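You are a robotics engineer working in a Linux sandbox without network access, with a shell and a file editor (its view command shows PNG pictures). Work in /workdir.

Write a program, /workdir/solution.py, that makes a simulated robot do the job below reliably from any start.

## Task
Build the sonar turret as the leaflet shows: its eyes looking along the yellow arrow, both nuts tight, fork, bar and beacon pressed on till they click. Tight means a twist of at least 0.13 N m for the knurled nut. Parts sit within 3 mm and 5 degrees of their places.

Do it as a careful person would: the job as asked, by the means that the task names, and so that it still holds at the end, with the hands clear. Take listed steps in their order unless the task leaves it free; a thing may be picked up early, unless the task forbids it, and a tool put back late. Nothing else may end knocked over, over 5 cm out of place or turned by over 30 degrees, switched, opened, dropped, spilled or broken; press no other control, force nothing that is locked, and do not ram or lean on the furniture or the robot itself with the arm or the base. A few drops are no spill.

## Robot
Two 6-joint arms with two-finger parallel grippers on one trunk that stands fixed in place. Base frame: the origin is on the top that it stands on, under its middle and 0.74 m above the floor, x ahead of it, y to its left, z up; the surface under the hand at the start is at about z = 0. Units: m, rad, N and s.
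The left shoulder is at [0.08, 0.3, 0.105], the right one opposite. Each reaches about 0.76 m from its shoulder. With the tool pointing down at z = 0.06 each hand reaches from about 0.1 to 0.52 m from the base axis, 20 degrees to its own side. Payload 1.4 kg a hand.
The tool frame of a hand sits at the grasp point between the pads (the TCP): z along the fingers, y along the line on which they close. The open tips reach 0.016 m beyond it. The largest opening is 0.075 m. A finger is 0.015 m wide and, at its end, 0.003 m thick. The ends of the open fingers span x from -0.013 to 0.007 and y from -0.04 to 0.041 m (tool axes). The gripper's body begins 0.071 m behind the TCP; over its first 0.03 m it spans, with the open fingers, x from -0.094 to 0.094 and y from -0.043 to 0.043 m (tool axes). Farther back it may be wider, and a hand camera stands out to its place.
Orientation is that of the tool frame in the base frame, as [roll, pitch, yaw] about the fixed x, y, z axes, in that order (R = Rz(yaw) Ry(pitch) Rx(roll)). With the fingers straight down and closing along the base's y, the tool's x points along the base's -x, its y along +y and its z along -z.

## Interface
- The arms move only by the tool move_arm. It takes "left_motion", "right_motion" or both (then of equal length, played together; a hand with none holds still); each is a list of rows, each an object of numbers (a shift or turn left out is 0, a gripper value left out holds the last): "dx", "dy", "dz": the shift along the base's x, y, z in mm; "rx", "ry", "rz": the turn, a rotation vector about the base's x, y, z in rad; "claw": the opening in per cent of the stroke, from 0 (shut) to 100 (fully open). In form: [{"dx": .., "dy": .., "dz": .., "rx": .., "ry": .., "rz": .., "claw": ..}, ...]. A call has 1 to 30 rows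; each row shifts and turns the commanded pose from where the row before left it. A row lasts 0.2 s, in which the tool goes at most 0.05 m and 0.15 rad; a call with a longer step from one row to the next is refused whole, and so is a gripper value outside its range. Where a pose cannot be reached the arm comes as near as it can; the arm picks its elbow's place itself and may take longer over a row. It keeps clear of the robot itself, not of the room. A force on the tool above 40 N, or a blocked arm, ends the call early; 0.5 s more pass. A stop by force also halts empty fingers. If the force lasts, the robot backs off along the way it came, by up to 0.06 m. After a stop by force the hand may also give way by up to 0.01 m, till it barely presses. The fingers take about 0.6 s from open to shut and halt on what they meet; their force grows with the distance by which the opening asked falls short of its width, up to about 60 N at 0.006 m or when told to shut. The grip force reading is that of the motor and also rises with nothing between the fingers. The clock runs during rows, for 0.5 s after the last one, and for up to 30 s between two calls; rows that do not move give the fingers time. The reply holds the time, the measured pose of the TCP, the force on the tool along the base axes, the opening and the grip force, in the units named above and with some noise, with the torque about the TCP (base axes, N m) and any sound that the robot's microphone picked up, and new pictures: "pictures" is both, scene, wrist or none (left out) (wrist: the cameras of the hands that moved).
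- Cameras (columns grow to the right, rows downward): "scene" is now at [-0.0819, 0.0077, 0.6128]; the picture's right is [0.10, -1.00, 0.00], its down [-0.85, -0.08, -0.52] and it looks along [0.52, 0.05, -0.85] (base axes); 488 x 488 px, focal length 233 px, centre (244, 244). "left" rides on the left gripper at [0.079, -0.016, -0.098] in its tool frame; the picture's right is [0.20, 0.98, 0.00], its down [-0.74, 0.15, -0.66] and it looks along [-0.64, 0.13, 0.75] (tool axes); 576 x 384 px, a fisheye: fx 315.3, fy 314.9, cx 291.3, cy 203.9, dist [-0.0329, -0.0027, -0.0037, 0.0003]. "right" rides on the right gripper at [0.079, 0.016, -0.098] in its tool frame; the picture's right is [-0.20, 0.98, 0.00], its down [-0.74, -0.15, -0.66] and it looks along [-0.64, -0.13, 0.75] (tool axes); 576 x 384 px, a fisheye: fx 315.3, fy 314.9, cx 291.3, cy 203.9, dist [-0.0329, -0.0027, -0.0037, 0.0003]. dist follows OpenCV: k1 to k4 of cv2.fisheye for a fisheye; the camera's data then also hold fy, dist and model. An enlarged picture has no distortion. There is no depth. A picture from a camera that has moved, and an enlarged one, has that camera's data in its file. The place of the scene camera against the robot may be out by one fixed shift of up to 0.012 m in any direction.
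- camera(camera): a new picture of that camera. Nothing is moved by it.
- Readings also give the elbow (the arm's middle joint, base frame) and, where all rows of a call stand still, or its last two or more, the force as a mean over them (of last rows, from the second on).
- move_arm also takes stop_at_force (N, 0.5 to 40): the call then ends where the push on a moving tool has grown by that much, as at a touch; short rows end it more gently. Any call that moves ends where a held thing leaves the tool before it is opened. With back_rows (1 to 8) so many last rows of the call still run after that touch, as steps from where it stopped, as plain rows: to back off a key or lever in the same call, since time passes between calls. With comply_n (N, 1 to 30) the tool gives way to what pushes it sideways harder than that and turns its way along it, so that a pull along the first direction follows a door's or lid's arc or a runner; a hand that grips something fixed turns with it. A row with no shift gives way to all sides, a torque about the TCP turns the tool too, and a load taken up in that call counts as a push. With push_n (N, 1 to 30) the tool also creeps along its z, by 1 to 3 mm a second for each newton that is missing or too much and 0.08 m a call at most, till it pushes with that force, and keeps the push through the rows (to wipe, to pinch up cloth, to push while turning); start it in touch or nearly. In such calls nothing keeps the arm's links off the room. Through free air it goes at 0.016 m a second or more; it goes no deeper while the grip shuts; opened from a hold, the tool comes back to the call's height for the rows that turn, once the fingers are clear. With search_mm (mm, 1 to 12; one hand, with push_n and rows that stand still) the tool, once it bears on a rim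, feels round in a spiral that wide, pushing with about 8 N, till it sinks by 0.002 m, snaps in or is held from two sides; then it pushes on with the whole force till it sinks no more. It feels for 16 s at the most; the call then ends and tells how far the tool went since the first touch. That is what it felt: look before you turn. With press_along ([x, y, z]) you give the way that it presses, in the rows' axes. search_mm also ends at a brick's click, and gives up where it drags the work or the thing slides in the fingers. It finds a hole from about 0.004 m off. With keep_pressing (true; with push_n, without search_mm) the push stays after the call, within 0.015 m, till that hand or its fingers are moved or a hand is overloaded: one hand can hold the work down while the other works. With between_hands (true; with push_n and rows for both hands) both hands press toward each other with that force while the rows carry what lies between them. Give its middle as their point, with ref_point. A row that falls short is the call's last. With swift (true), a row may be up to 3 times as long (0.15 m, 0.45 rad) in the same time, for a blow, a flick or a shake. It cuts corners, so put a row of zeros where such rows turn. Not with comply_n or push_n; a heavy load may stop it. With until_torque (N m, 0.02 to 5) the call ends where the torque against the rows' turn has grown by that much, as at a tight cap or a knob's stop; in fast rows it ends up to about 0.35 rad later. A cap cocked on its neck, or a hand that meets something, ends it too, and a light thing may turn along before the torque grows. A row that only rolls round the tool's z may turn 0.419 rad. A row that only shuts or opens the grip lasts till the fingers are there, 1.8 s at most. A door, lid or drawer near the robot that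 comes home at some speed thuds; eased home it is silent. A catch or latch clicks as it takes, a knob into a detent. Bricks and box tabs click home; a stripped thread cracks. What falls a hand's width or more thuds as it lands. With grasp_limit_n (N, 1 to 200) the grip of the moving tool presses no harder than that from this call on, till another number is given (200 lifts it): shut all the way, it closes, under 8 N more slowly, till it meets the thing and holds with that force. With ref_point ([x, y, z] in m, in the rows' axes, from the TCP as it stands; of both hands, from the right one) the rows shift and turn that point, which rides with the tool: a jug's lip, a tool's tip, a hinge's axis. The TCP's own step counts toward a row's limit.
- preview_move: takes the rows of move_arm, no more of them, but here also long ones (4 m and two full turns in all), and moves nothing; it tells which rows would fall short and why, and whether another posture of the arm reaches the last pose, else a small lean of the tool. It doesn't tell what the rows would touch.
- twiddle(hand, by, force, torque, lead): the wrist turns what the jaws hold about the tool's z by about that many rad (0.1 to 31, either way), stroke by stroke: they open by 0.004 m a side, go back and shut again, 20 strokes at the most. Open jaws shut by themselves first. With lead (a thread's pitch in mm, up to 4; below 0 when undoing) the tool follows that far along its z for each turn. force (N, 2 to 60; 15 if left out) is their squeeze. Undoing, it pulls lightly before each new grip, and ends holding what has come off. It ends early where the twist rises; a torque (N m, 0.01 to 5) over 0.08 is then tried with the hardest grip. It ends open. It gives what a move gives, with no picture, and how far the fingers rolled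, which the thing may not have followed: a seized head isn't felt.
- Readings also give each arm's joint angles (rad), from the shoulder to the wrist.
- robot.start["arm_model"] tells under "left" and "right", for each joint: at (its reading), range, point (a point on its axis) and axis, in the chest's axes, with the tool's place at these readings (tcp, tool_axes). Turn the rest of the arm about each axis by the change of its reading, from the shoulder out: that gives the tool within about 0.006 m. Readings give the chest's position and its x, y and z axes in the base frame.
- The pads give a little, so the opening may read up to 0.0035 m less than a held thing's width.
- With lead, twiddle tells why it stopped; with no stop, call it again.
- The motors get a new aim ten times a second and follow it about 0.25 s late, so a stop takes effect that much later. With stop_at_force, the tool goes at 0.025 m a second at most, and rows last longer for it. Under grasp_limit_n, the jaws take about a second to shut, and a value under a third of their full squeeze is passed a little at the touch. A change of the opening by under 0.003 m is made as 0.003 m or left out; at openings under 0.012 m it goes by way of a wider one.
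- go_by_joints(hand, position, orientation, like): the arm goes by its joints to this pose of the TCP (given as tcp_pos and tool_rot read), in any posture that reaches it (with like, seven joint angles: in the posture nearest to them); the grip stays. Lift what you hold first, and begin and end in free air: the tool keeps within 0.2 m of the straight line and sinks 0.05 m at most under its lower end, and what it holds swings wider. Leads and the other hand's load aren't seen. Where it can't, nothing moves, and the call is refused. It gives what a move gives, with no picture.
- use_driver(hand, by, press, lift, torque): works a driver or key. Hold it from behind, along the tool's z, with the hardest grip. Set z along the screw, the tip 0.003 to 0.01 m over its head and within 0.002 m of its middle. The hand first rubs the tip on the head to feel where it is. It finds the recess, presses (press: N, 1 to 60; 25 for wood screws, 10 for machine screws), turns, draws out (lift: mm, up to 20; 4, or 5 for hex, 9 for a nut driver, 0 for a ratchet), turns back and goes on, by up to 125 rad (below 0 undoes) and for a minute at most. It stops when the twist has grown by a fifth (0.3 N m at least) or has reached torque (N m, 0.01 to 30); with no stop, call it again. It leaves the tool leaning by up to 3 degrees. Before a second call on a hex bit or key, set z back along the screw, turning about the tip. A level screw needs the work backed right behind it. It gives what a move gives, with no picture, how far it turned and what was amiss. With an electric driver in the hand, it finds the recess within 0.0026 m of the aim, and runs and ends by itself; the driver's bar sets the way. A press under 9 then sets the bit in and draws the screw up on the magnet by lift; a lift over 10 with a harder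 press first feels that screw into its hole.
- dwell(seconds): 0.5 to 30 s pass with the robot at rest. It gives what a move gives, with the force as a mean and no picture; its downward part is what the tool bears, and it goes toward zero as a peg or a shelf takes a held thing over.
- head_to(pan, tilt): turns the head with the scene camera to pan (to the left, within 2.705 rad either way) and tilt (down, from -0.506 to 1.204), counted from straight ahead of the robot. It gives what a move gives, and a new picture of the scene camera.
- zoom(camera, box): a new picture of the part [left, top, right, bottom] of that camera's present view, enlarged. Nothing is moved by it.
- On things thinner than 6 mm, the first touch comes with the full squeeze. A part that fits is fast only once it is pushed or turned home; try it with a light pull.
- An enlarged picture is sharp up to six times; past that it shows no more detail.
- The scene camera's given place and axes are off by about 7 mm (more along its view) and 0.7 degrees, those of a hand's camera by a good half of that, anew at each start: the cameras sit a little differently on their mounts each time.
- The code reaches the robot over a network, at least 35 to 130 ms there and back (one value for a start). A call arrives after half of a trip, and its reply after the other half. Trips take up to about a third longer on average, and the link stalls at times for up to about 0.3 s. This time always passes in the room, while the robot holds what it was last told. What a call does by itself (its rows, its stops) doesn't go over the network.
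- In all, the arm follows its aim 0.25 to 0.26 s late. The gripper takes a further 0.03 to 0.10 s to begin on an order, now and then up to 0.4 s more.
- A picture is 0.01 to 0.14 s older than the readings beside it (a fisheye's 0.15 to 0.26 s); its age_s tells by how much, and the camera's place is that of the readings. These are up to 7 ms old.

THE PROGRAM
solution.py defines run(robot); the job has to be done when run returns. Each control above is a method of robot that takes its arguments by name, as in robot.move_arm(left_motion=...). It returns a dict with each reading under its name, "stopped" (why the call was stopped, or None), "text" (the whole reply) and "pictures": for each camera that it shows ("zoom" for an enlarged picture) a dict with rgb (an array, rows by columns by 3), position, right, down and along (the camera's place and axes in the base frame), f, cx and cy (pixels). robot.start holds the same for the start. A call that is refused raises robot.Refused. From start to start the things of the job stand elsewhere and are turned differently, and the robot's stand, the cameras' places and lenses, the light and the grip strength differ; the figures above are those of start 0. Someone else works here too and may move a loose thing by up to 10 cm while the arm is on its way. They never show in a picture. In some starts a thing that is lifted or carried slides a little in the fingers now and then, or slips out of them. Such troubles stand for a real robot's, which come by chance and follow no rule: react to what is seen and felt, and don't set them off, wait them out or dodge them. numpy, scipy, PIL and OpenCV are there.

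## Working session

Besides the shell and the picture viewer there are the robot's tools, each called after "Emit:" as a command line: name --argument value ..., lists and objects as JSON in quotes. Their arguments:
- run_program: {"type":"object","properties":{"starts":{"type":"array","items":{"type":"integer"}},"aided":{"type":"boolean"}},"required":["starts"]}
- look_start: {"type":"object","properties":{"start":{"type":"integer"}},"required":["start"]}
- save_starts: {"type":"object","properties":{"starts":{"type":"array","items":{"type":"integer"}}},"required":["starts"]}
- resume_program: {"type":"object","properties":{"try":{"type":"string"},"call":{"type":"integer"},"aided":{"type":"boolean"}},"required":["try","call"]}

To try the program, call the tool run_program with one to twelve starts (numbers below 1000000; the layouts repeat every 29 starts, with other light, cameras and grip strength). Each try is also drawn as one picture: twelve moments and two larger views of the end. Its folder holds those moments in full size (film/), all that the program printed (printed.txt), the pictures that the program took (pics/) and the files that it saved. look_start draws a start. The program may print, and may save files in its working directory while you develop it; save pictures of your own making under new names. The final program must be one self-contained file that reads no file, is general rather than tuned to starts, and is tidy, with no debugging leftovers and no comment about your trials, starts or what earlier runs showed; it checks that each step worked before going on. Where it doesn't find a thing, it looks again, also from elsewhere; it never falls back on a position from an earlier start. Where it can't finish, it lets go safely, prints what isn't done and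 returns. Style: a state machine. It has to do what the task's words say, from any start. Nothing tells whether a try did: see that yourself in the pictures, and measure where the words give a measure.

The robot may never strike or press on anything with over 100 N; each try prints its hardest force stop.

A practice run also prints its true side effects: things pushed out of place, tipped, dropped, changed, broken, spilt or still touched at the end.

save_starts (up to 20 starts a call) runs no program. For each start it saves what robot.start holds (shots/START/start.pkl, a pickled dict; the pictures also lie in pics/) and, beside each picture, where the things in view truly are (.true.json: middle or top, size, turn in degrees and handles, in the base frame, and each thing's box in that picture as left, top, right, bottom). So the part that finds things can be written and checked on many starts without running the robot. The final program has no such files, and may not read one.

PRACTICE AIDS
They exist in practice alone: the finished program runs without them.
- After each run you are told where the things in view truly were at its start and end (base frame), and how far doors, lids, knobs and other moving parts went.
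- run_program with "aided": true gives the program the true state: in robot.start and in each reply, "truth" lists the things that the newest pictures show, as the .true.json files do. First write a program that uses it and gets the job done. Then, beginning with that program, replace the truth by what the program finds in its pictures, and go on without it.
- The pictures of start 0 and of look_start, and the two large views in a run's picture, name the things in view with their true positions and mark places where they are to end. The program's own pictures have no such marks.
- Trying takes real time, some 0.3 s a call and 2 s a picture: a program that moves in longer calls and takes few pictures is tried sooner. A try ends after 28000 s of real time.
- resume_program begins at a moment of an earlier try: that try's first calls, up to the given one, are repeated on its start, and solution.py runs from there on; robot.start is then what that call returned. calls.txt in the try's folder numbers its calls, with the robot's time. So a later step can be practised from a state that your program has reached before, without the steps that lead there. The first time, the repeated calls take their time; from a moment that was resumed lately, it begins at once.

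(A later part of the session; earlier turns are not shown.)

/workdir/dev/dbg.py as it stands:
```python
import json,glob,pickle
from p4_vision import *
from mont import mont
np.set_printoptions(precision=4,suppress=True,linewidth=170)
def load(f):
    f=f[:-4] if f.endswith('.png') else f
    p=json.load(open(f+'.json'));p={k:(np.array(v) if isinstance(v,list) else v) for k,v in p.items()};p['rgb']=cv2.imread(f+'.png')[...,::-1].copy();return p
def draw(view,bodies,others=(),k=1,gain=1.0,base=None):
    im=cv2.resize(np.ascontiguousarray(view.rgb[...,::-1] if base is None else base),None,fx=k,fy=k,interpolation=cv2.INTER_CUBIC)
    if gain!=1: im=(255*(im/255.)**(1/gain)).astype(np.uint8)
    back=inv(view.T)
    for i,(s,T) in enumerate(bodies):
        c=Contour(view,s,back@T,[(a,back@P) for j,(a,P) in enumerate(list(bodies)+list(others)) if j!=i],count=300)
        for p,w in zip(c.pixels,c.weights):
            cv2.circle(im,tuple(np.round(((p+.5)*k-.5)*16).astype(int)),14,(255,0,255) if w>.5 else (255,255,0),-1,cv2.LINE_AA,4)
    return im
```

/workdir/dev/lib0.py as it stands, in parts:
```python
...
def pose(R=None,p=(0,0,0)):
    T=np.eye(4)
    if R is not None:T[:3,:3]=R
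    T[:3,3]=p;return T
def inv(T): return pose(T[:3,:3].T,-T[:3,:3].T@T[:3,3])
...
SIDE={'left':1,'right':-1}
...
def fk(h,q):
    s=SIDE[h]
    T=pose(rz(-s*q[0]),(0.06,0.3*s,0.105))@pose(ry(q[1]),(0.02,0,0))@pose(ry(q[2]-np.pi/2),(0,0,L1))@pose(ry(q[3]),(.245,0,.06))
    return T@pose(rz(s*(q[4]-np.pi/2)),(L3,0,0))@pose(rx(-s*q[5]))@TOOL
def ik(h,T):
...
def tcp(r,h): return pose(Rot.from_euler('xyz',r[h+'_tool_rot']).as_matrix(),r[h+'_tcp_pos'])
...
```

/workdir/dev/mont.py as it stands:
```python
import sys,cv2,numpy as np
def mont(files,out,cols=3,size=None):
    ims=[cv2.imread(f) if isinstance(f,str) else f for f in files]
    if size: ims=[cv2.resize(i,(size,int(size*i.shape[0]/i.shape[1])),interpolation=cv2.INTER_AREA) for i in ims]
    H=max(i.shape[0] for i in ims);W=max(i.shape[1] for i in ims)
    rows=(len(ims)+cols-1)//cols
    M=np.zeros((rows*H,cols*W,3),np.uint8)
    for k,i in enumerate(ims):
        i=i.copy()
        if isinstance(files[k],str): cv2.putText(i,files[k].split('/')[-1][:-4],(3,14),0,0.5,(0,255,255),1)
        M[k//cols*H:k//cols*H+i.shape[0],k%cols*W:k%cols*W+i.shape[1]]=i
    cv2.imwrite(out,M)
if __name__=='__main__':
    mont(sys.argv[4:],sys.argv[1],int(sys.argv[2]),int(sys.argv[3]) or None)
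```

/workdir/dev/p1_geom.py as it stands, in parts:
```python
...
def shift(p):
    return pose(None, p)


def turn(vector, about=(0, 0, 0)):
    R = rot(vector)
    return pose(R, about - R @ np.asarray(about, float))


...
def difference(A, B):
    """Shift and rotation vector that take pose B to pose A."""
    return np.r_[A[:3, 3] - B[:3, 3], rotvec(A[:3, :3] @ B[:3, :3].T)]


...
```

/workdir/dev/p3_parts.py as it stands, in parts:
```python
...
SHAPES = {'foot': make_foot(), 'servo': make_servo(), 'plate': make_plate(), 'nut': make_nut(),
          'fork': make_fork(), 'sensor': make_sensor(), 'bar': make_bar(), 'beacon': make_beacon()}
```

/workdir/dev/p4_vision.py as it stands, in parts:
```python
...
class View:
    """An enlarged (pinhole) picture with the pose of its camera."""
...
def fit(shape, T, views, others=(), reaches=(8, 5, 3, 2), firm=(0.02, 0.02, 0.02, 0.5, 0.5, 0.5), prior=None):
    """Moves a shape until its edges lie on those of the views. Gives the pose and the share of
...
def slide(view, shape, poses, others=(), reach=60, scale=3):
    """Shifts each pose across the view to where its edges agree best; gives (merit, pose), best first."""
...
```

Emit:
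run_program --starts '[0,10,44]' --aided true

```text
start 0: the program ran to its end; ended at 68 s after 97 calls; force stops 0; side effects: none; picture: runs/011_start0/film.png
truly, at the start (base frame, m): turret foot middle [0.309, 0.108, 0.041], turned -135.0 degrees; blue pan servo middle [0.407, 0.284, 0.034], turned -52.0 degrees; clamp plate middle [0.458, 0.186, 0.025], turned -135.0 degrees; sonar sensor middle [0.219, 0.067, 0.019], turned 166.0 degrees; knurled nut middle [0.53, 0.24, 0.017], turned 31.0 degrees; knurled nut middle [0.447, 0.11, 0.017], turned 5.0 degrees; sensor fork middle [0.277, 0.212, 0.016], turned -152.0 degrees; top bar middle [0.267, -0.132, 0.019], turned -144.0 degrees; red beacon middle [0.198, 0.228, 0.009], turned -177.0 degrees; turret parts board middle [0.341, 0.077, 0.013], turned -135.0 degrees; leaflet middle [0.504, -0.087, 0.133], turned -135.0 degrees; teal club t-shirt middle [0.695, 0.439, 0.043], its own corners (two of the hem, then the upper outer ends) [[0.779, 0.532, 0.009], [0.692, 0.413, 0.002], [0.69, 0.582, 0.003], [0.797, 0.453, 0.001]], the middle of its top edge [0.583, 0.367, 0.011], 13% lying open
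truly, at the end (base frame, m): turret foot middle [0.309, 0.108, 0.041], turned -135.0 degrees; blue pan servo middle [0.407, 0.284, 0.034], turned -52.0 degrees; clamp plate middle [0.458, 0.186, 0.025], turned -135.0 degrees; sonar sensor middle [0.219, 0.067, 0.019], turned 166.0 degrees; knurled nut middle [0.53, 0.24, 0.017], turned 31.0 degrees; knurled nut middle [0.447, 0.11, 0.017], turned 5.0 degrees; sensor fork middle [0.277, 0.212, 0.016], turned -152.0 degrees; top bar middle [0.267, -0.132, 0.019], turned -144.0 degrees; red beacon middle [0.198, 0.228, 0.009], turned -177.0 degrees; turret parts board middle [0.341, 0.077, 0.013], turned -135.0 degrees; leaflet middle [0.504, -0.087, 0.133], turned -135.0 degrees
real 34.939807415008545

start 10: the program ran to its end; ended at 69 s after 97 calls; force stops 0; side effects: none; picture: runs/011_start10/film.png
truly, at the start (base frame, m): turret foot middle [0.309, 0.108, 0.041], turned -135.0 degrees; blue pan servo middle [0.221, 0.134, 0.034], turned -92.0 degrees; clamp plate middle [0.458, 0.186, 0.025], turned -135.0 degrees; sonar sensor middle [0.288, 0.244, 0.008], turned 35.0 degrees; knurled nut middle [0.443, 0.037, 0.017], turned -35.0 degrees; knurled nut middle [0.56, 0.245, 0.006], turned 25.0 degrees; sensor fork middle [0.148, 0.052, 0.021], turned 16.0 degrees; top bar middle [0.241, -0.117, 0.019], turned 18.0 degrees; red beacon middle [0.362, -0.04, 0.02], turned -153.0 degrees; turret parts board middle [0.341, 0.077, 0.013], turned -135.0 degrees; leaflet middle [0.504, -0.087, 0.133], turned -135.0 degrees; teal club t-shirt middle [0.695, 0.439, 0.043], its own corners (two of the hem, then the upper outer ends) [[0.779, 0.532, 0.009], [0.692, 0.413, 0.002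], [0.69, 0.582, 0.003], [0.797, 0.453, 0.001]], the middle of its top edge [0.583, 0.367, 0.011], 13% lying open
truly, at the end (base frame, m): turret foot middle [0.309, 0.108, 0.041], turned -135.0 degrees; blue pan servo middle [0.221, 0.134, 0.034], turned -92.0 degrees; clamp plate middle [0.458, 0.186, 0.025], turned -135.0 degrees; sonar sensor middle [0.288, 0.244, 0.008], turned 35.0 degrees; knurled nut middle [0.443, 0.037, 0.017], turned -35.0 degrees; knurled nut middle [0.56, 0.245, 0.006], turned 25.0 degrees; sensor fork middle [0.148, 0.052, 0.021], turned 16.0 degrees; top bar middle [0.241, -0.117, 0.019], turned 18.0 degrees; red beacon middle [0.362, -0.04, 0.02], turned -153.0 degrees; turret parts board middle [0.341, 0.077, 0.013], turned -135.0 degrees; leaflet middle [0.504, -0.087, 0.133], turned -135.0 degrees
real 35.18299674987793

start 44: the program ran to its end; ended at 68 s after 97 calls; force stops 0; side effects: none; picture: runs/011_start44/film.png
truly, at the start (base frame, m): turret foot middle [0.309, 0.108, 0.041], turned -135.0 degrees; blue pan servo middle [0.203, 0.181, 0.01], turned -116.0 degrees; clamp plate middle [0.458, 0.186, 0.025], turned -135.0 degrees; sonar sensor middle [0.142, 0.019, 0.022], turned 0.0 degrees; knurled nut middle [0.297, 0.201, 0.017], turned 17.0 degrees; knurled nut middle [0.52, 0.172, 0.017], turned 116.0 degrees; sensor fork middle [0.344, 0.301, 0.014], turned 145.0 degrees; top bar middle [0.137, 0.122, 0.008], turned -8.0 degrees; red beacon middle [0.319, -0.047, 0.02], turned -113.0 degrees; turret parts board middle [0.341, 0.077, 0.013], turned -135.0 degrees; leaflet middle [0.504, -0.087, 0.133], turned -135.0 degrees; teal club t-shirt middle [0.695, 0.439,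 0.043], its own corners (two of the hem, then the upper outer ends) [[0.779, 0.532, 0.009], [0.692, 0.413, 0.002], [0.69, 0.582, 0.003], [0.797, 0.453, 0.001]], the middle of its top edge [0.583, 0.367, 0.011], 13% lying open
truly, at the end (base frame, m): turret foot middle [0.309, 0.108, 0.041], turned -135.0 degrees; blue pan servo middle [0.203, 0.181, 0.01], turned -116.0 degrees; clamp plate middle [0.458, 0.186, 0.025], turned -135.0 degrees; sonar sensor middle [0.142, 0.019, 0.022], turned 0.0 degrees; knurled nut middle [0.297, 0.201, 0.017], turned 17.0 degrees; knurled nut middle [0.52, 0.172, 0.017], turned 116.0 degrees; sensor fork middle [0.344, 0.301, 0.014], turned 145.0 degrees; top bar middle [0.137, 0.122, 0.008], turned -8.0 degrees; red beacon middle [0.319, -0.047, 0.02], turned -113.0 degrees; turret parts board middle [0.341, 0.077, 0.013], turned -135.0 degrees; leaflet middle [0.504, -0.087, 0.133], turned -135.0 degrees
real 34.958925008773804
```

```bash
cd /workdir/dev; cat > cal1.py <<'E'
from dbg import *
from p3_parts import *
import lib0,sys
for run in sys.argv[1:]:
    th,log,cam=pickle.load(open(f'../runs/{run}/log.pkl','rb'))
    t=th['turret foot'];F=pose(rot(Z*t['yaw']*DEG),(t['centre'][0],t['centre'][1],0.011));S=SHAPES['foot'];out=[];ims=[]
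    for h,r,z,Tc in log:
        v=View(z)
        res=slide(v,S,[F@turn(Z*a*DEG) for a in (-6,-3,0,3,6)],reach=90,scale=4)
        T,sh=max((fit(S,T,[v],reaches=(16,12,8,5,3,2,2)) for m,T in res[:3]),key=lambda x:x[1])
        C=F@inv(T)@v.T
        out.append((h,r,C,sh,Tc,v.T));ims.append(draw(v,[(S,T)]))
    pickle.dump((out,cam),open(f'cal_{run}.pkl','wb'))
    print([round(float(o[3]),2) for o in out])
    mont(ims[:12],'../pics/m1.png',4,400)
E
python3 cal1.py 011_start0 011_start10 011_start44
cat > cal2.py <<'E'
from dbg import *
from lib0 import ik,fk,tcp,SIDE
import lib0,sys
from scipy.optimize import least_squares
def grav(q):
    # torque at joints 2..6 per unit tip weight
    out=[]
    for i in range(6):
        d=np.zeros(6);d[i]=1e-4
        f=lambda q:(fk('left',q)@[-.044,0,-.11,1])[2]
        out.append(-(f(q+d)-f(q))/1e-4)
    return np.array(out)
for run in sys.argv[1:]:
    out,cam=pickle.load(open(f'cal_{run}.pkl','rb'))
    out=[o for o in out if o[3]>0.55]
    Q=np.array([ik(o[0],tcp(o[1],o[0])) for o in out]);G=np.array([grav(q) for q in Q])
    K=np.median([inv(tcp(o[1],o[0]))@o[5] for o in out],0)
    print(run,len(out),'cmd-read',np.std([difference(o[4],tcp(o[1],o[0])) for o in out],0)*1000,np.mean([difference(o[4],tcp(o[1],o[0])) for o in out],0)*1000)
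    def res(x,mode):
        R=[]
        for o,q,g in zip(out,Q,G):
            dq=x[:6].copy()
            if mode>=2:dq+=x[18:24]*g
            if mode>=3:dq+=x[24:30]*np.tanh(g/0.005)
            if mode>=4:dq+=x[30:36]*(q-Q.mean(0))
            P=pose(rot(x[15:18]),x[12:15])@fk(o[0],q+dq)@K@pose(rot(x[9:12]),x[6:9])
            Tt=shift([0,-.07,.22])
            R.append(difference(o[2]@Tt,P@Tt)*[1000,1000,1000,300,300,300])
        return np.array(R)
    print('raw',np.sqrt((res(np.zeros(36),0)**2).mean(0))/[1,1,1,5.236,5.236,5.236])
    for mode in (1,2,3,4):
        s=least_squares(lambda x:np.r_[res(x,mode).ravel(),x/np.r_[[.05]*6,[.004]*3,[.007]*3,[.0007]*3,[.002,.002,.006],[.2]*6,[.02]*6,[.02]*6]],np.zeros(36),loss='soft_l1')
        print(mode,np.sqrt((res(s.x,mode)**2).mean(0))/[1,1,1,5.236,5.236,5.236],'off',s.x[:6]/DEG,'cam',s.x[6:9]*1000,s.x[9:12]/DEG)
        if mode>1:print('     flex',s.x[18:24]/DEG,'lash',s.x[24:30]/DEG,'scale',s.x[30:36])
E
python3 cal2.py 011_start0 011_start10 011_start44
```

```text
[0.77, 0.85, 0.87, 0.86, 0.82, 0.8, 0.81, 0.8, 0.86, 0.84, 0.8, 0.81, 0.84, 0.86, 0.82, 0.82, 0.8, 0.76, 0.83, 0.8, 0.8, 0.79, 0.71, 0.71, 0.64, 0.73, 0.85, 0.85, 0.83, 0.82, 0.87, 0.87]
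[0.75, 0.77, 0.75, 0.78, 0.77, 0.8, 0.81, 0.8, 0.8, 0.8, 0.65, 0.79, 0.83, 0.77, 0.83, 0.82, 0.83, 0.72, 0.77, 0.77, 0.76, 0.81, 0.8, 0.81, 0.66, 0.83, 0.82, 0.83, 0.81, 0.88, 0.84, 0.85]
[0.78, 0.86, 0.83, 0.83, 0.82, 0.79, 0.8, 0.8, 0.86, 0.85, 0.67, 0.67, 0.86, 0.8, 0.83, 0.84, 0.84, 0.73, 0.8, 0.79, 0.79, 0.78, 0.75, 0.72, 0.62, 0.85, 0.86, 0.85, 0.84, 0.86, 0.87, 0.87]
011_start0 32 cmd-read [0.8002 0.2899 0.6033 3.9755 3.4486 3.1957] [-0.019  -0.0872  0.0381 -0.8541 -0.2335  0.2947]
raw [2.8883 4.8596 4.2608 1.5882 3.143  5.0148]
1 [1.008  0.8414 1.8371 0.8641 0.567  0.2654] off [-1.5182 -0.1279  1.1816  0.0735 -0.2776  4.8806] cam [ 2.3143  4.8489 -6.9332] [ 0.5318 -0.0274 -0.1564]
2 [0.7551 0.7322 1.8226 0.8733 0.4683 0.2432] off [-0.9727  0.9117 -0.8423  0.1914 -0.1921  5.1964] cam [ 2.4687  3.2386 -4.1915] [ 0.5869  0.0019 -0.1301]
     flex [ 0.     -1.5623  4.7581  2.6001  0.9331  0.    ] lash [0. 0. 0. 0. 0. 0.] scale [0. 0. 0. 0. 0. 0.]
3 [0.7554 0.7259 1.8172 0.8832 0.4412 0.2401] off [-0.9411  1.1348 -0.3345  0.1376 -0.2158  5.281 ] cam [ 2.393   3.0434 -3.9735] [ 0.6003  0.0114 -0.1193]
     flex [ 0.     -3.0101  3.1083  0.1681 -0.5544 -0.    ] lash [ 0.      0.1707 -0.0532  0.1516  0.0667  0.    ] scale [0. 0. 0. 0. 0. 0.]
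4 [0.6982 0.7193 1.8307 0.853  0.4504 0.2251] off [-1.0775  1.6496 -0.4835 -0.1364 -0.222   5.2499] cam [ 2.6701  4.3057 -5.3808] [ 0.5444 -0.0716 -0.2163]
     flex [ 0.     -5.7364  5.2382  1.7991 -1.5447 -0.    ] lash [ 0.      0.2334 -0.0764  0.1271  0.083   0.    ] scale [-0.0039  0.007  -0.0082  0.0037 -0.0018  0.0005]
011_start10 32 cmd-read [0.7363 0.3767 0.7041 3.7391 4.0626 3.1296] [ 0.156  -0.0247  0.0162 -0.9135 -0.3216  0.4187]
raw [ 4.8387  3.1075 11.9702  1.4445  2.3278  4.0968]
1 [0.8708 0.7409 1.0782 0.4186 0.5305 0.2174] off [-0.4705 -0.3403  1.3075 -1.0106  0.0287 -4.7511] cam [ 0.7463 -0.2293  8.7654] [0.1528 0.1264 0.1534]
2 [0.6762 0.5667 1.212  0.4154 0.4657 0.2223] off [-0.308  -1.1046  0.7123 -1.5063  0.1956 -4.6304] cam [0.6827 0.5513 8.1773] [0.1587 0.1311 0.1577]
     flex [-0.      2.8455  3.56    3.1465 -6.3894  0.    ] lash [0. 0. 0. 0. 0. 0.] scale [0. 0. 0. 0. 0. 0.]
3 [0.6983 0.6219 1.1539 0.4082 0.4419 0.2214] off [-0.353  -0.7351  0.9016 -1.608   0.2199 -4.6105] cam [0.6763 0.6093 7.8679] [0.1712 0.1173 0.145 ]
     flex [ 0.      2.151   2.6905 -0.2268 -3.4203 -0.    ] lash [-0.     -0.1145  0.1386  0.1627 -0.096   0.    ] scale [0. 0. 0. 0. 0. 0.]
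4 [0.6149 0.6615 1.1916 0.4176 0.4558 0.1952] off [-0.3566 -1.2537  1.5545 -1.7211  0.2333 -4.5519] cam [0.6121 0.4211 8.0674] [0.1399 0.1642 0.191 ]
     flex [ 0.      3.9135  0.3288  5.1513 -5.5629 -0.    ] lash [-0.     -0.1862  0.2227  0.1387 -0.1192 -0.    ] scale [ 0.0049 -0.0045  0.0042  0.0152  0.0007  0.0037]
011_start44 32 cmd-read [1.0174 0.4479 0.6016 3.8161 3.7408 2.4882] [ 0.0935 -0.1372 -0.1026 -0.4357  0.2939 -0.3706]
raw [3.4609 5.4416 6.9358 1.0634 0.8603 1.8554]
1 [0.8673 0.7468 1.4573 0.5786 0.4707 0.2231] off [ 0.3714 -0.5229  1.2177 -1.5431  1.021   2.216 ] cam [2.4476 3.5203 2.8479] [0.1147 0.2481 0.0728]
2 [0.7281 0.6604 1.4266 0.5716 0.4378 0.2207] off [ 0.4352 -1.2078  0.6678 -1.8524  1.0917  2.2718] cam [2.5004 3.5923 3.1447] [0.1448 0.2408 0.0668]
     flex [ 0.      2.9995  2.7151  4.1974 -1.0072  0.    ] lash [0. 0. 0. 0. 0. 0.] scale [0. 0. 0. 0. 0. 0.]
3 [0.708  0.6527 1.4284 0.5742 0.4312 0.2199] off [ 0.4055 -1.0385  0.8322 -1.9146  1.094   2.2786] cam [2.4268 3.6934 2.9905] [0.1593 0.2346 0.0645]
     flex [-0.      2.778   1.988   2.4908 -1.4271  0.    ] lash [ 0.     -0.1577  0.1287  0.0958  0.0149  0.    ] scale [0. 0. 0. 0. 0. 0.]
4 [0.6472 0.6444 1.4328 0.5766 0.4303 0.2239] off [ 0.3381 -0.8134  1.1187 -2.1235  1.0518  2.3152] cam [2.439  4.1855 2.3123] [0.0685 0.2131 0.0512]
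     flex [-0.      1.3232  1.8617  4.6232 -3.4282  0.    ] lash [-0.     -0.126   0.1685  0.0727  0.0311  0.    ] scale [-0.0003  0.0026 -0.0042  0.0033 -0.0007  0.0038]
```

```bash
cd /workdir; ls; ls dev runs; wc -l dev/*.py
```

```text
dev
pics
runs
shots
solution.py
start0
tab.py
dev:
__pycache__
cal1.py
cal2.py
cal_011_start0.pkl
cal_011_start10.pkl
cal_011_start44.pkl
dbg.py
fit_bar.pkl
fit_beacon.pkl
fit_foot.pkl
fit_fork.pkl
fit_nut.pkl
fit_plate.pkl
fit_sensor.pkl
fit_servo.pkl
k0.py
lib0.py
m1.txt
m2.txt
meas.py
mont.py
ortho.py
p1_geom.py
p2_shape.py
p3_parts.py
p4_vision.py

runs:
002_start1
004_start2
005_start0
006_start0
007_start0
008_start1
009_start3
010_start25
011_start0
011_start10
011_start44
foot {'h': 10.19, 'b': 1.62, 'px': -10.08, 'ax': -0.01, 'aw': 11.23, 'ay0': 23.96, 'ay1': 39.03, 'sx': 60.24, 'sy': 0.18, 's0': 1.31, 's1': 8.85, 'ox': 23.67, 'oy': 13.6, 'ix': 20.83, 'iy': 10.72, 'ph': 32.12, 'pd': 40.16, 'pr': 5.99, 'pz': 41.0, 'sr': 2.5, 'c': 1.0, 'top': 56.24, 'cw': 0.98} [0.77, 0.85, 0.79, 0.79]
servo {'h': 36.67, 'b': 1.38, 'lx': 15.01, 'l0': 6.76, 'l1': 18.76, 'hx': 23.98, 'hy': 4.99, 'hr': 2.04, 'fx': 27.0, 'fy': 9.45, 'f0': 26.32, 'f1': 28.71, 'sx': 9.98, 'br': 6.9, 'bh': 38.98, 'sr': 2.96, 'c': 0.88, 'top': 46.14} [0.9, 0.84, 0.89, 0.87]
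plate {'oy': 17.81, 'ix': 20.89, 'iy': 10.74, 'h': 4.1, 'hx': 40.14, 'hr': 3.17} [0.95, 0.65, 0.41, 0.66]
nut {'h': 7.88, 'r2': 9.47, 'hr': 2.84} [0.67, 0.64, 0.66, 0.63]
bar {'y': 8.06, 'h': 8.0, 'b': 0.64, 'hx': 26.31, 'hr': 2.34, 'bx': 7.52, 'by': 7.49, 'top': 16.12, 's': 4.24, 's2': 3.27} [0.91, 0.88, 0.61]
beacon {'pr': 3.03, 'c': 0.69, 'z0': 5.59, 'z1': 11.62, 'r0': 8.49, 'r1': 8.25, 'z2': 23.85, 'r2': 6.53, 'z3': 28.26, 'r3': 2.85, 'z4': 30.42, 'top': 30.85} [0.9, 0.91, 0.9]
fork {'hr': 7.01, 'hc': 0.36, 'z0': 9.68, 'z1': 13.79, 'br': 3.18, 'by': 7.84, 'b': 0.93, 'x0': 20.47, 'x1': 23.67, 'x2': 28.94, 'uy': 5.89, 'z2': 41.8, 'px': 26.17, 'pr': 1.96, 'c': 0.91, 'top': 47.34, 'sl': 1.03} [0.86, 0.37, 0.55, 0.77, 0.82, 0.76]
sensor {'t': 0.73, 'h': 27.09, 'kx': 10.96, 'ky': 2.56, 'k0': 8.36, 'k1': 17.14, 'qx': 4.99, 'qy': 2.68, 'q0': 21.29, 'q1': 24.33, 'cx': 11.42, 'cz': 13.02, 'cr': 7.96, 'cl': 12.67, 'mr': 6.59} [0.87, 0.91, 0.62, 0.67, 0.91, 0.9, 0.87, 0.7, 0.79]
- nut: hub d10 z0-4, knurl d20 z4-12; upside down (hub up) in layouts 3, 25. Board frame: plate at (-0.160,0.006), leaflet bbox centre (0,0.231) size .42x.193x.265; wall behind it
   15 dev/cal1.py
   34 dev/cal2.py
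   16 dev/dbg.py
   20 dev/k0.py
   94 dev/lib0.py
   93 dev/meas.py
   14 dev/mont.py
   20 dev/ortho.py
   78 dev/p1_geom.py
  107 dev/p2_shape.py
   83 dev/p3_parts.py
  169 dev/p4_vision.py
  743 total
```

```bash
cd /workdir/dev; cat p1_geom.py p2_shape.py p3_parts.py
```

```text
import itertools

import cv2
import numpy as np
from scipy.spatial import ConvexHull
from scipy.spatial.transform import Rotation

MM = 0.001
DEG = np.pi / 180
X, Y, Z = np.eye(3)


# ---------------------------------------------------------------- rigid motions

def rot(vector):
    return cv2.Rodrigues(np.asarray(vector, float))[0]


def rotvec(R):
    return Rotation.from_matrix(R[:3, :3]).as_rotvec()


def pose(R=None, p=(0, 0, 0)):
    T = np.eye(4)
    if R is not None:
        T[:3, :3] = R
    T[:3, 3] = p
    return T


def shift(p):
    return pose(None, p)


def turn(vector, about=(0, 0, 0)):
    R = rot(vector)
    return pose(R, about - R @ np.asarray(about, float))


def inv(T):
    return pose(T[:3, :3].T, -T[:3, :3].T @ T[:3, 3])


def apply(T, points):
    return np.asarray(points) @ T[:3, :3].T + T[:3, 3]


def norm(v):
    return np.linalg.norm(v, axis=-1)


def unit(v):
    return np.asarray(v, float) / np.maximum(norm(v), 1e-12)[..., None]


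def angle_between(a, b):
    return np.arccos(np.clip(unit(a) @ unit(b), -1, 1))


def swing(a, b):
    """The shortest turn that takes direction a to direction b, as a rotation vector."""
    axis = np.cross(a, b)
    if norm(axis) < 1e-9:
        axis = np.cross(a, X if abs(a[0]) < 0.9 else Y)
    return unit(axis) * angle_between(a, b)


def difference(A, B):
    """Shift and rotation vector that take pose B to pose A."""
    return np.r_[A[:3, 3] - B[:3, 3], rotvec(A[:3, :3] @ B[:3, :3].T)]


def nudge(T, step):
    return pose(rot(step[3:]) @ T[:3, :3], T[:3, 3] + step[:3])


def grid(*axes):
    return np.array(list(itertools.product(*axes)), float)
from p1_geom import *


# ---------------------------------------------------------------- shapes made of convex solids

class Solid:
    """A convex piece of one colour; edges are its creases as (from, to, normal, normal)."""

    def __init__(self, vertices, colour, edges=()):
        self.vertices = np.asarray(vertices, float) * MM
        planes = ConvexHull(self.vertices).equations
        self.planes = planes[np.unique(np.round(planes, 5), axis=0, return_index=True)[1]]
        self.colour = colour
        self.edges = np.array(edges, float).reshape(-1, 4, 3) * [[MM], [MM], [1], [1]]
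        self.centre = (self.vertices.min(0) + self.vertices.max(0)) / 2
        self.radius = norm(self.vertices - self.centre).max()


def box(xs, ys, zs, colour, bevel=0.0, marks=()):
    low, high = np.sort(np.array([xs, ys, zs], float)).T
    middle, half = (low + high) / 2, (high - low) / 2
    signs = grid((-1, 1), (-1, 1), (-1, 1))
    rounding = unit(grid((0, 1), (0, 1), (0, 1))[1:]) if bevel else np.zeros((1, 3))
    vertices = [middle + s * (half - bevel + bevel * d) for s in signs for d in rounding]
    edges = []
    for a in range(3):
        for s in signs[signs[:, a] < 0]:
            inset = half - 0.29 * bevel
            inset[a] = half[a] - bevel
            normals = np.delete(np.diag(s), a, 0)
            edges.append((middle + s * inset, middle + (s + 2 * np.eye(3)[a]) * inset, *normals))
    return Solid(vertices, colour, edges + list(marks))


def circle(axis, sides):
    a = np.arange(sides) * 2 * np.pi / sides
    return np.c_[np.cos(a), np.sin(a), 0 * a] @ rot(swing(Z, axis)).T


def lathe(origin, profile, colour, axis=Z, sides=24, marks=()):
    """A round solid from (radius, height) pairs; its sharper rims are creases."""
    ring = circle(axis, sides)
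    rims = [origin + r * ring + h * np.asarray(axis) for r, h in profile]
    outline = np.array([(0, profile[0][1])] + list(profile) + [(0, profile[-1][1])], float)
    slopes = unit(np.diff(outline, axis=0))
    edges = []
    for rim, before, after in zip(rims, slopes, slopes[1:]):
        if before @ after < 0.75:
            for a, b, out in zip(rim, np.roll(rim, -1, 0), unit(ring + np.roll(ring, -1, 0))):
                edges.append((a, b, *(s[1] * out - s[0] * np.asarray(axis) for s in (before, after))))
    return Solid(np.vstack(rims), colour, edges + list(marks))


def outline_mark(points, normal):
    points = np.asarray(points, float)
    return [(a, b, normal, normal) for a, b in zip(points, np.roll(points, -1, 0))]


def round_mark(centre, radius, normal):
    return outline_mark(centre + radius * circle(normal, 20), normal)


def square_mark(xs, ys, z, normal=Z):
    return outline_mark([(xs[0], ys[0], z), (xs[1], ys[0], z), (xs[1], ys[1], z), (xs[0], ys[1], z)], normal)


def frame(outer, inner, zs, colour, x=0.0, marks=()):
    """Four walls round a rectangular opening, from the half sizes outside and inside."""
    (ox, oy), (ix, iy) = outer, inner
    ends = [box((x + s * ix, x + s * ox), (-oy, oy), zs, colour) for s in (-1, 1)]
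    return ends + [box((x - ix, x + ix), (-oy, -iy), zs, colour, marks=marks),
                   box((x - ix, x + ix), (iy, oy), zs, colour)]


class Shape:
    def __init__(self, solids):
        self.solids = solids
        self.vertices = np.vstack([s.vertices for s in solids])
        self.low, self.high = self.vertices.min(0), self.vertices.max(0)
        self.centre = (self.low + self.high) / 2
        self.radius = norm(self.vertices - self.centre).max()


def cast(bodies, rays):
    """Distance, solid's number and surface normal where unit rays from the origin first meet
    the bodies, which are (shape, pose) pairs."""
    depth = np.full(len(rays), np.inf)
    which = np.full(len(rays), -1)
    normals = np.zeros((len(rays), 3))
    number = -1
    for shape, T in bodies:
        eye, local = inv(T)[:3, 3], rays @ T[:3, :3]
        for solid in shape.solids:
            number += 1
            towards = solid.centre - eye
            near = np.flatnonzero(towards @ towards - np.maximum(local @ towards, 0) ** 2 < solid.radius ** 2)
            if not len(near):
                continue
            rate = local[near] @ solid.planes[:, :3].T
            rate[rate == 0] = 1e-12
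            t = -(solid.planes[:, :3] @ eye + solid.planes[:, 3]) / rate
            entries = np.where(rate < 0, t, -np.inf)
            face, entry = entries.argmax(1), entries.max(1)
            hit = (entry < np.where(rate > 0, t, np.inf).min(1)) & (entry > 0) & (entry < depth[near])
            depth[near[hit]], which[near[hit]] = entry[hit], number
            normals[near[hit]] = solid.planes[face[hit], :3] @ T[:3, :3].T
    return depth, which, normals
from p2_shape import *


# ---------------------------------------------------------------- the parts, in mm, each upright on z = 0

ORIGIN = np.zeros(3)
SIDES = (-1, 1)
POCKET_X, STUD_SPAN, PIN_SPAN = -10, 40.1, 26.2


def at(x=0.0, y=0.0, z=0.0):
    return np.array([x, y, z], float)


def make_foot():
    arrow = outline_mark([(-11.2, -24, 10.15), (11.2, -24, 10.15), (0, -39, 10.15)], Z)
    rim = square_mark((POCKET_X - 21.7, POCKET_X + 21.7), (-11.7, 11.7), 32)
    solids = [box((-70, 70), (-42, 42), (0, 10.1), 'grey', 1.6, arrow),
              box((-60, 60), (-42.2, -41), (1.3, 8.8), 'yellow')]
    solids += frame((23.6, 13.6), (20.7, 10.7), (10.1, 32), 'black', POCKET_X, rim)
    for s in SIDES:
        base = at(POCKET_X + s * STUD_SPAN)
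        solids += [lathe(base, [(6, 10.1), (6, 41)], 'steel'),
                   lathe(base, [(2.5, 41), (2.5, 55.2), (1.5, 56.2)], 'steel', sides=12)]
    return Shape(solids)


def make_servo():
    label = outline_mark([(-15, -10.05, 6.7), (15, -10.05, 6.7), (15, -10.05, 18.7), (-15, -10.05, 18.7)], -Y)
    holes = [m for x, y in grid((-24, 24), (-5, 5)) for m in round_mark(at(x, y, 28.75), 2, Z)]
    return Shape([box((-20, 20), (-10, 10), (0, 36.6), 'blue', 1.3, label),
                  box((-27, 27), (-9.5, 9.5), (26.3, 28.7), 'blue', 0.4, holes),
                  lathe(at(10), [(6.9, 36.6), (6.9, 38.9)], 'blue'),
                  lathe(at(10), [(3, 38.9), (3, 45.2), (2.1, 46.1)], 'brass', sides=16)])


def make_plate():
    holes = [m for s in SIDES for z, normal in ((4, Z), (0, -Z))
             for m in round_mark(at(s * STUD_SPAN, 0, z), 3.15, normal)]
    return Shape(frame((51, 17.8), (20.85, 10.75), (0, 4), 'steel', marks=holes))


def make_nut():
    return Shape([lathe(ORIGIN, [(9.75, 4), (9.75, 11.6), (9.4, 12)], 'brass',
                        marks=round_mark(at(z=12), 2.8, Z)),
                  lathe(ORIGIN, [(4.7, 0), (5, 0.3), (5, 4)], 'brass', sides=16,
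                        marks=round_mark(ORIGIN, 2.8, -Z))])


def make_fork():
    solids = [lathe(ORIGIN, [(6.6, 0), (7, 0.4), (7, 9.8)], 'orange', marks=round_mark(ORIGIN, 3.2, -Z)),
              box((-29, 29), (-7.9, 7.9), (9.8, 13.8), 'orange', 0.9)]
    for s in SIDES:
        solids += [box((s * 23.6, s * 28.9), (-5.9, 5.9), (13.8, 41.8), 'orange', 0.4),
                   lathe(at(s * PIN_SPAN), [(2, 41.8), (2, 46.5), (1.1, 47.4)], 'orange', sides=12)]
        solids += [box((s * 20.5, s * 23.6), (t * 1.2, t * 5.9), (13.8, 41.8), 'orange') for t in SIDES]
    return Shape(solids)


def make_sensor():
    eyes = [lathe(at(s * 11.45, 0, 13), [(8, 0.8), (8, 12.7)], 'steel', -Y,
                  marks=round_mark(at(s * 11.45, -12.7, 13), 6.6, -Y)) for s in SIDES]
    return Shape([box((-23, 23), (-0.8, 0.8), (0, 27), 'blue'),
                  box((-11, 11), (0.8, 3.3), (8.4, 17.2), 'black'),
                  box((-5, 5), (-3.5, -0.8), (21.3, 24.3), 'steel', 1.0)] + eyes)


def make_bar():
    holes = [m for s in SIDES for z, normal in ((8, Z), (0, -Z))
             for m in round_mark(at(s * PIN_SPAN, 0, z), 2.3, normal)]
    socket = square_mark((-4.25, 4.25), (-4.25, 4.25), 16) + square_mark((-3.25, 3.25), (-3.25, 3.25), 15.2)
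    return Shape([box((-31, 31), (-8, 8), (0, 8), 'orange', 0.6, holes),
                  box((-7.5, 7.5), (-7.5, 7.5), (8, 16), 'orange', marks=socket)])


def make_beacon():
    return Shape([lathe(ORIGIN, [(2.3, 0), (3, 0.7), (3, 5.6)], 'steel', sides=16),
                  lathe(ORIGIN, [(9, 5.6), (9, 11.6)], 'black'),
                  lathe(ORIGIN, [(8.5, 11.6), (8.25, 23.85), (6.5, 28.3), (2.85, 30.4), (0.1, 30.85)], 'red')])


SHAPES = {'foot': make_foot(), 'servo': make_servo(), 'plate': make_plate(), 'nut': make_nut(),
          'fork': make_fork(), 'sensor': make_sensor(), 'bar': make_bar(), 'beacon': make_beacon()}
```

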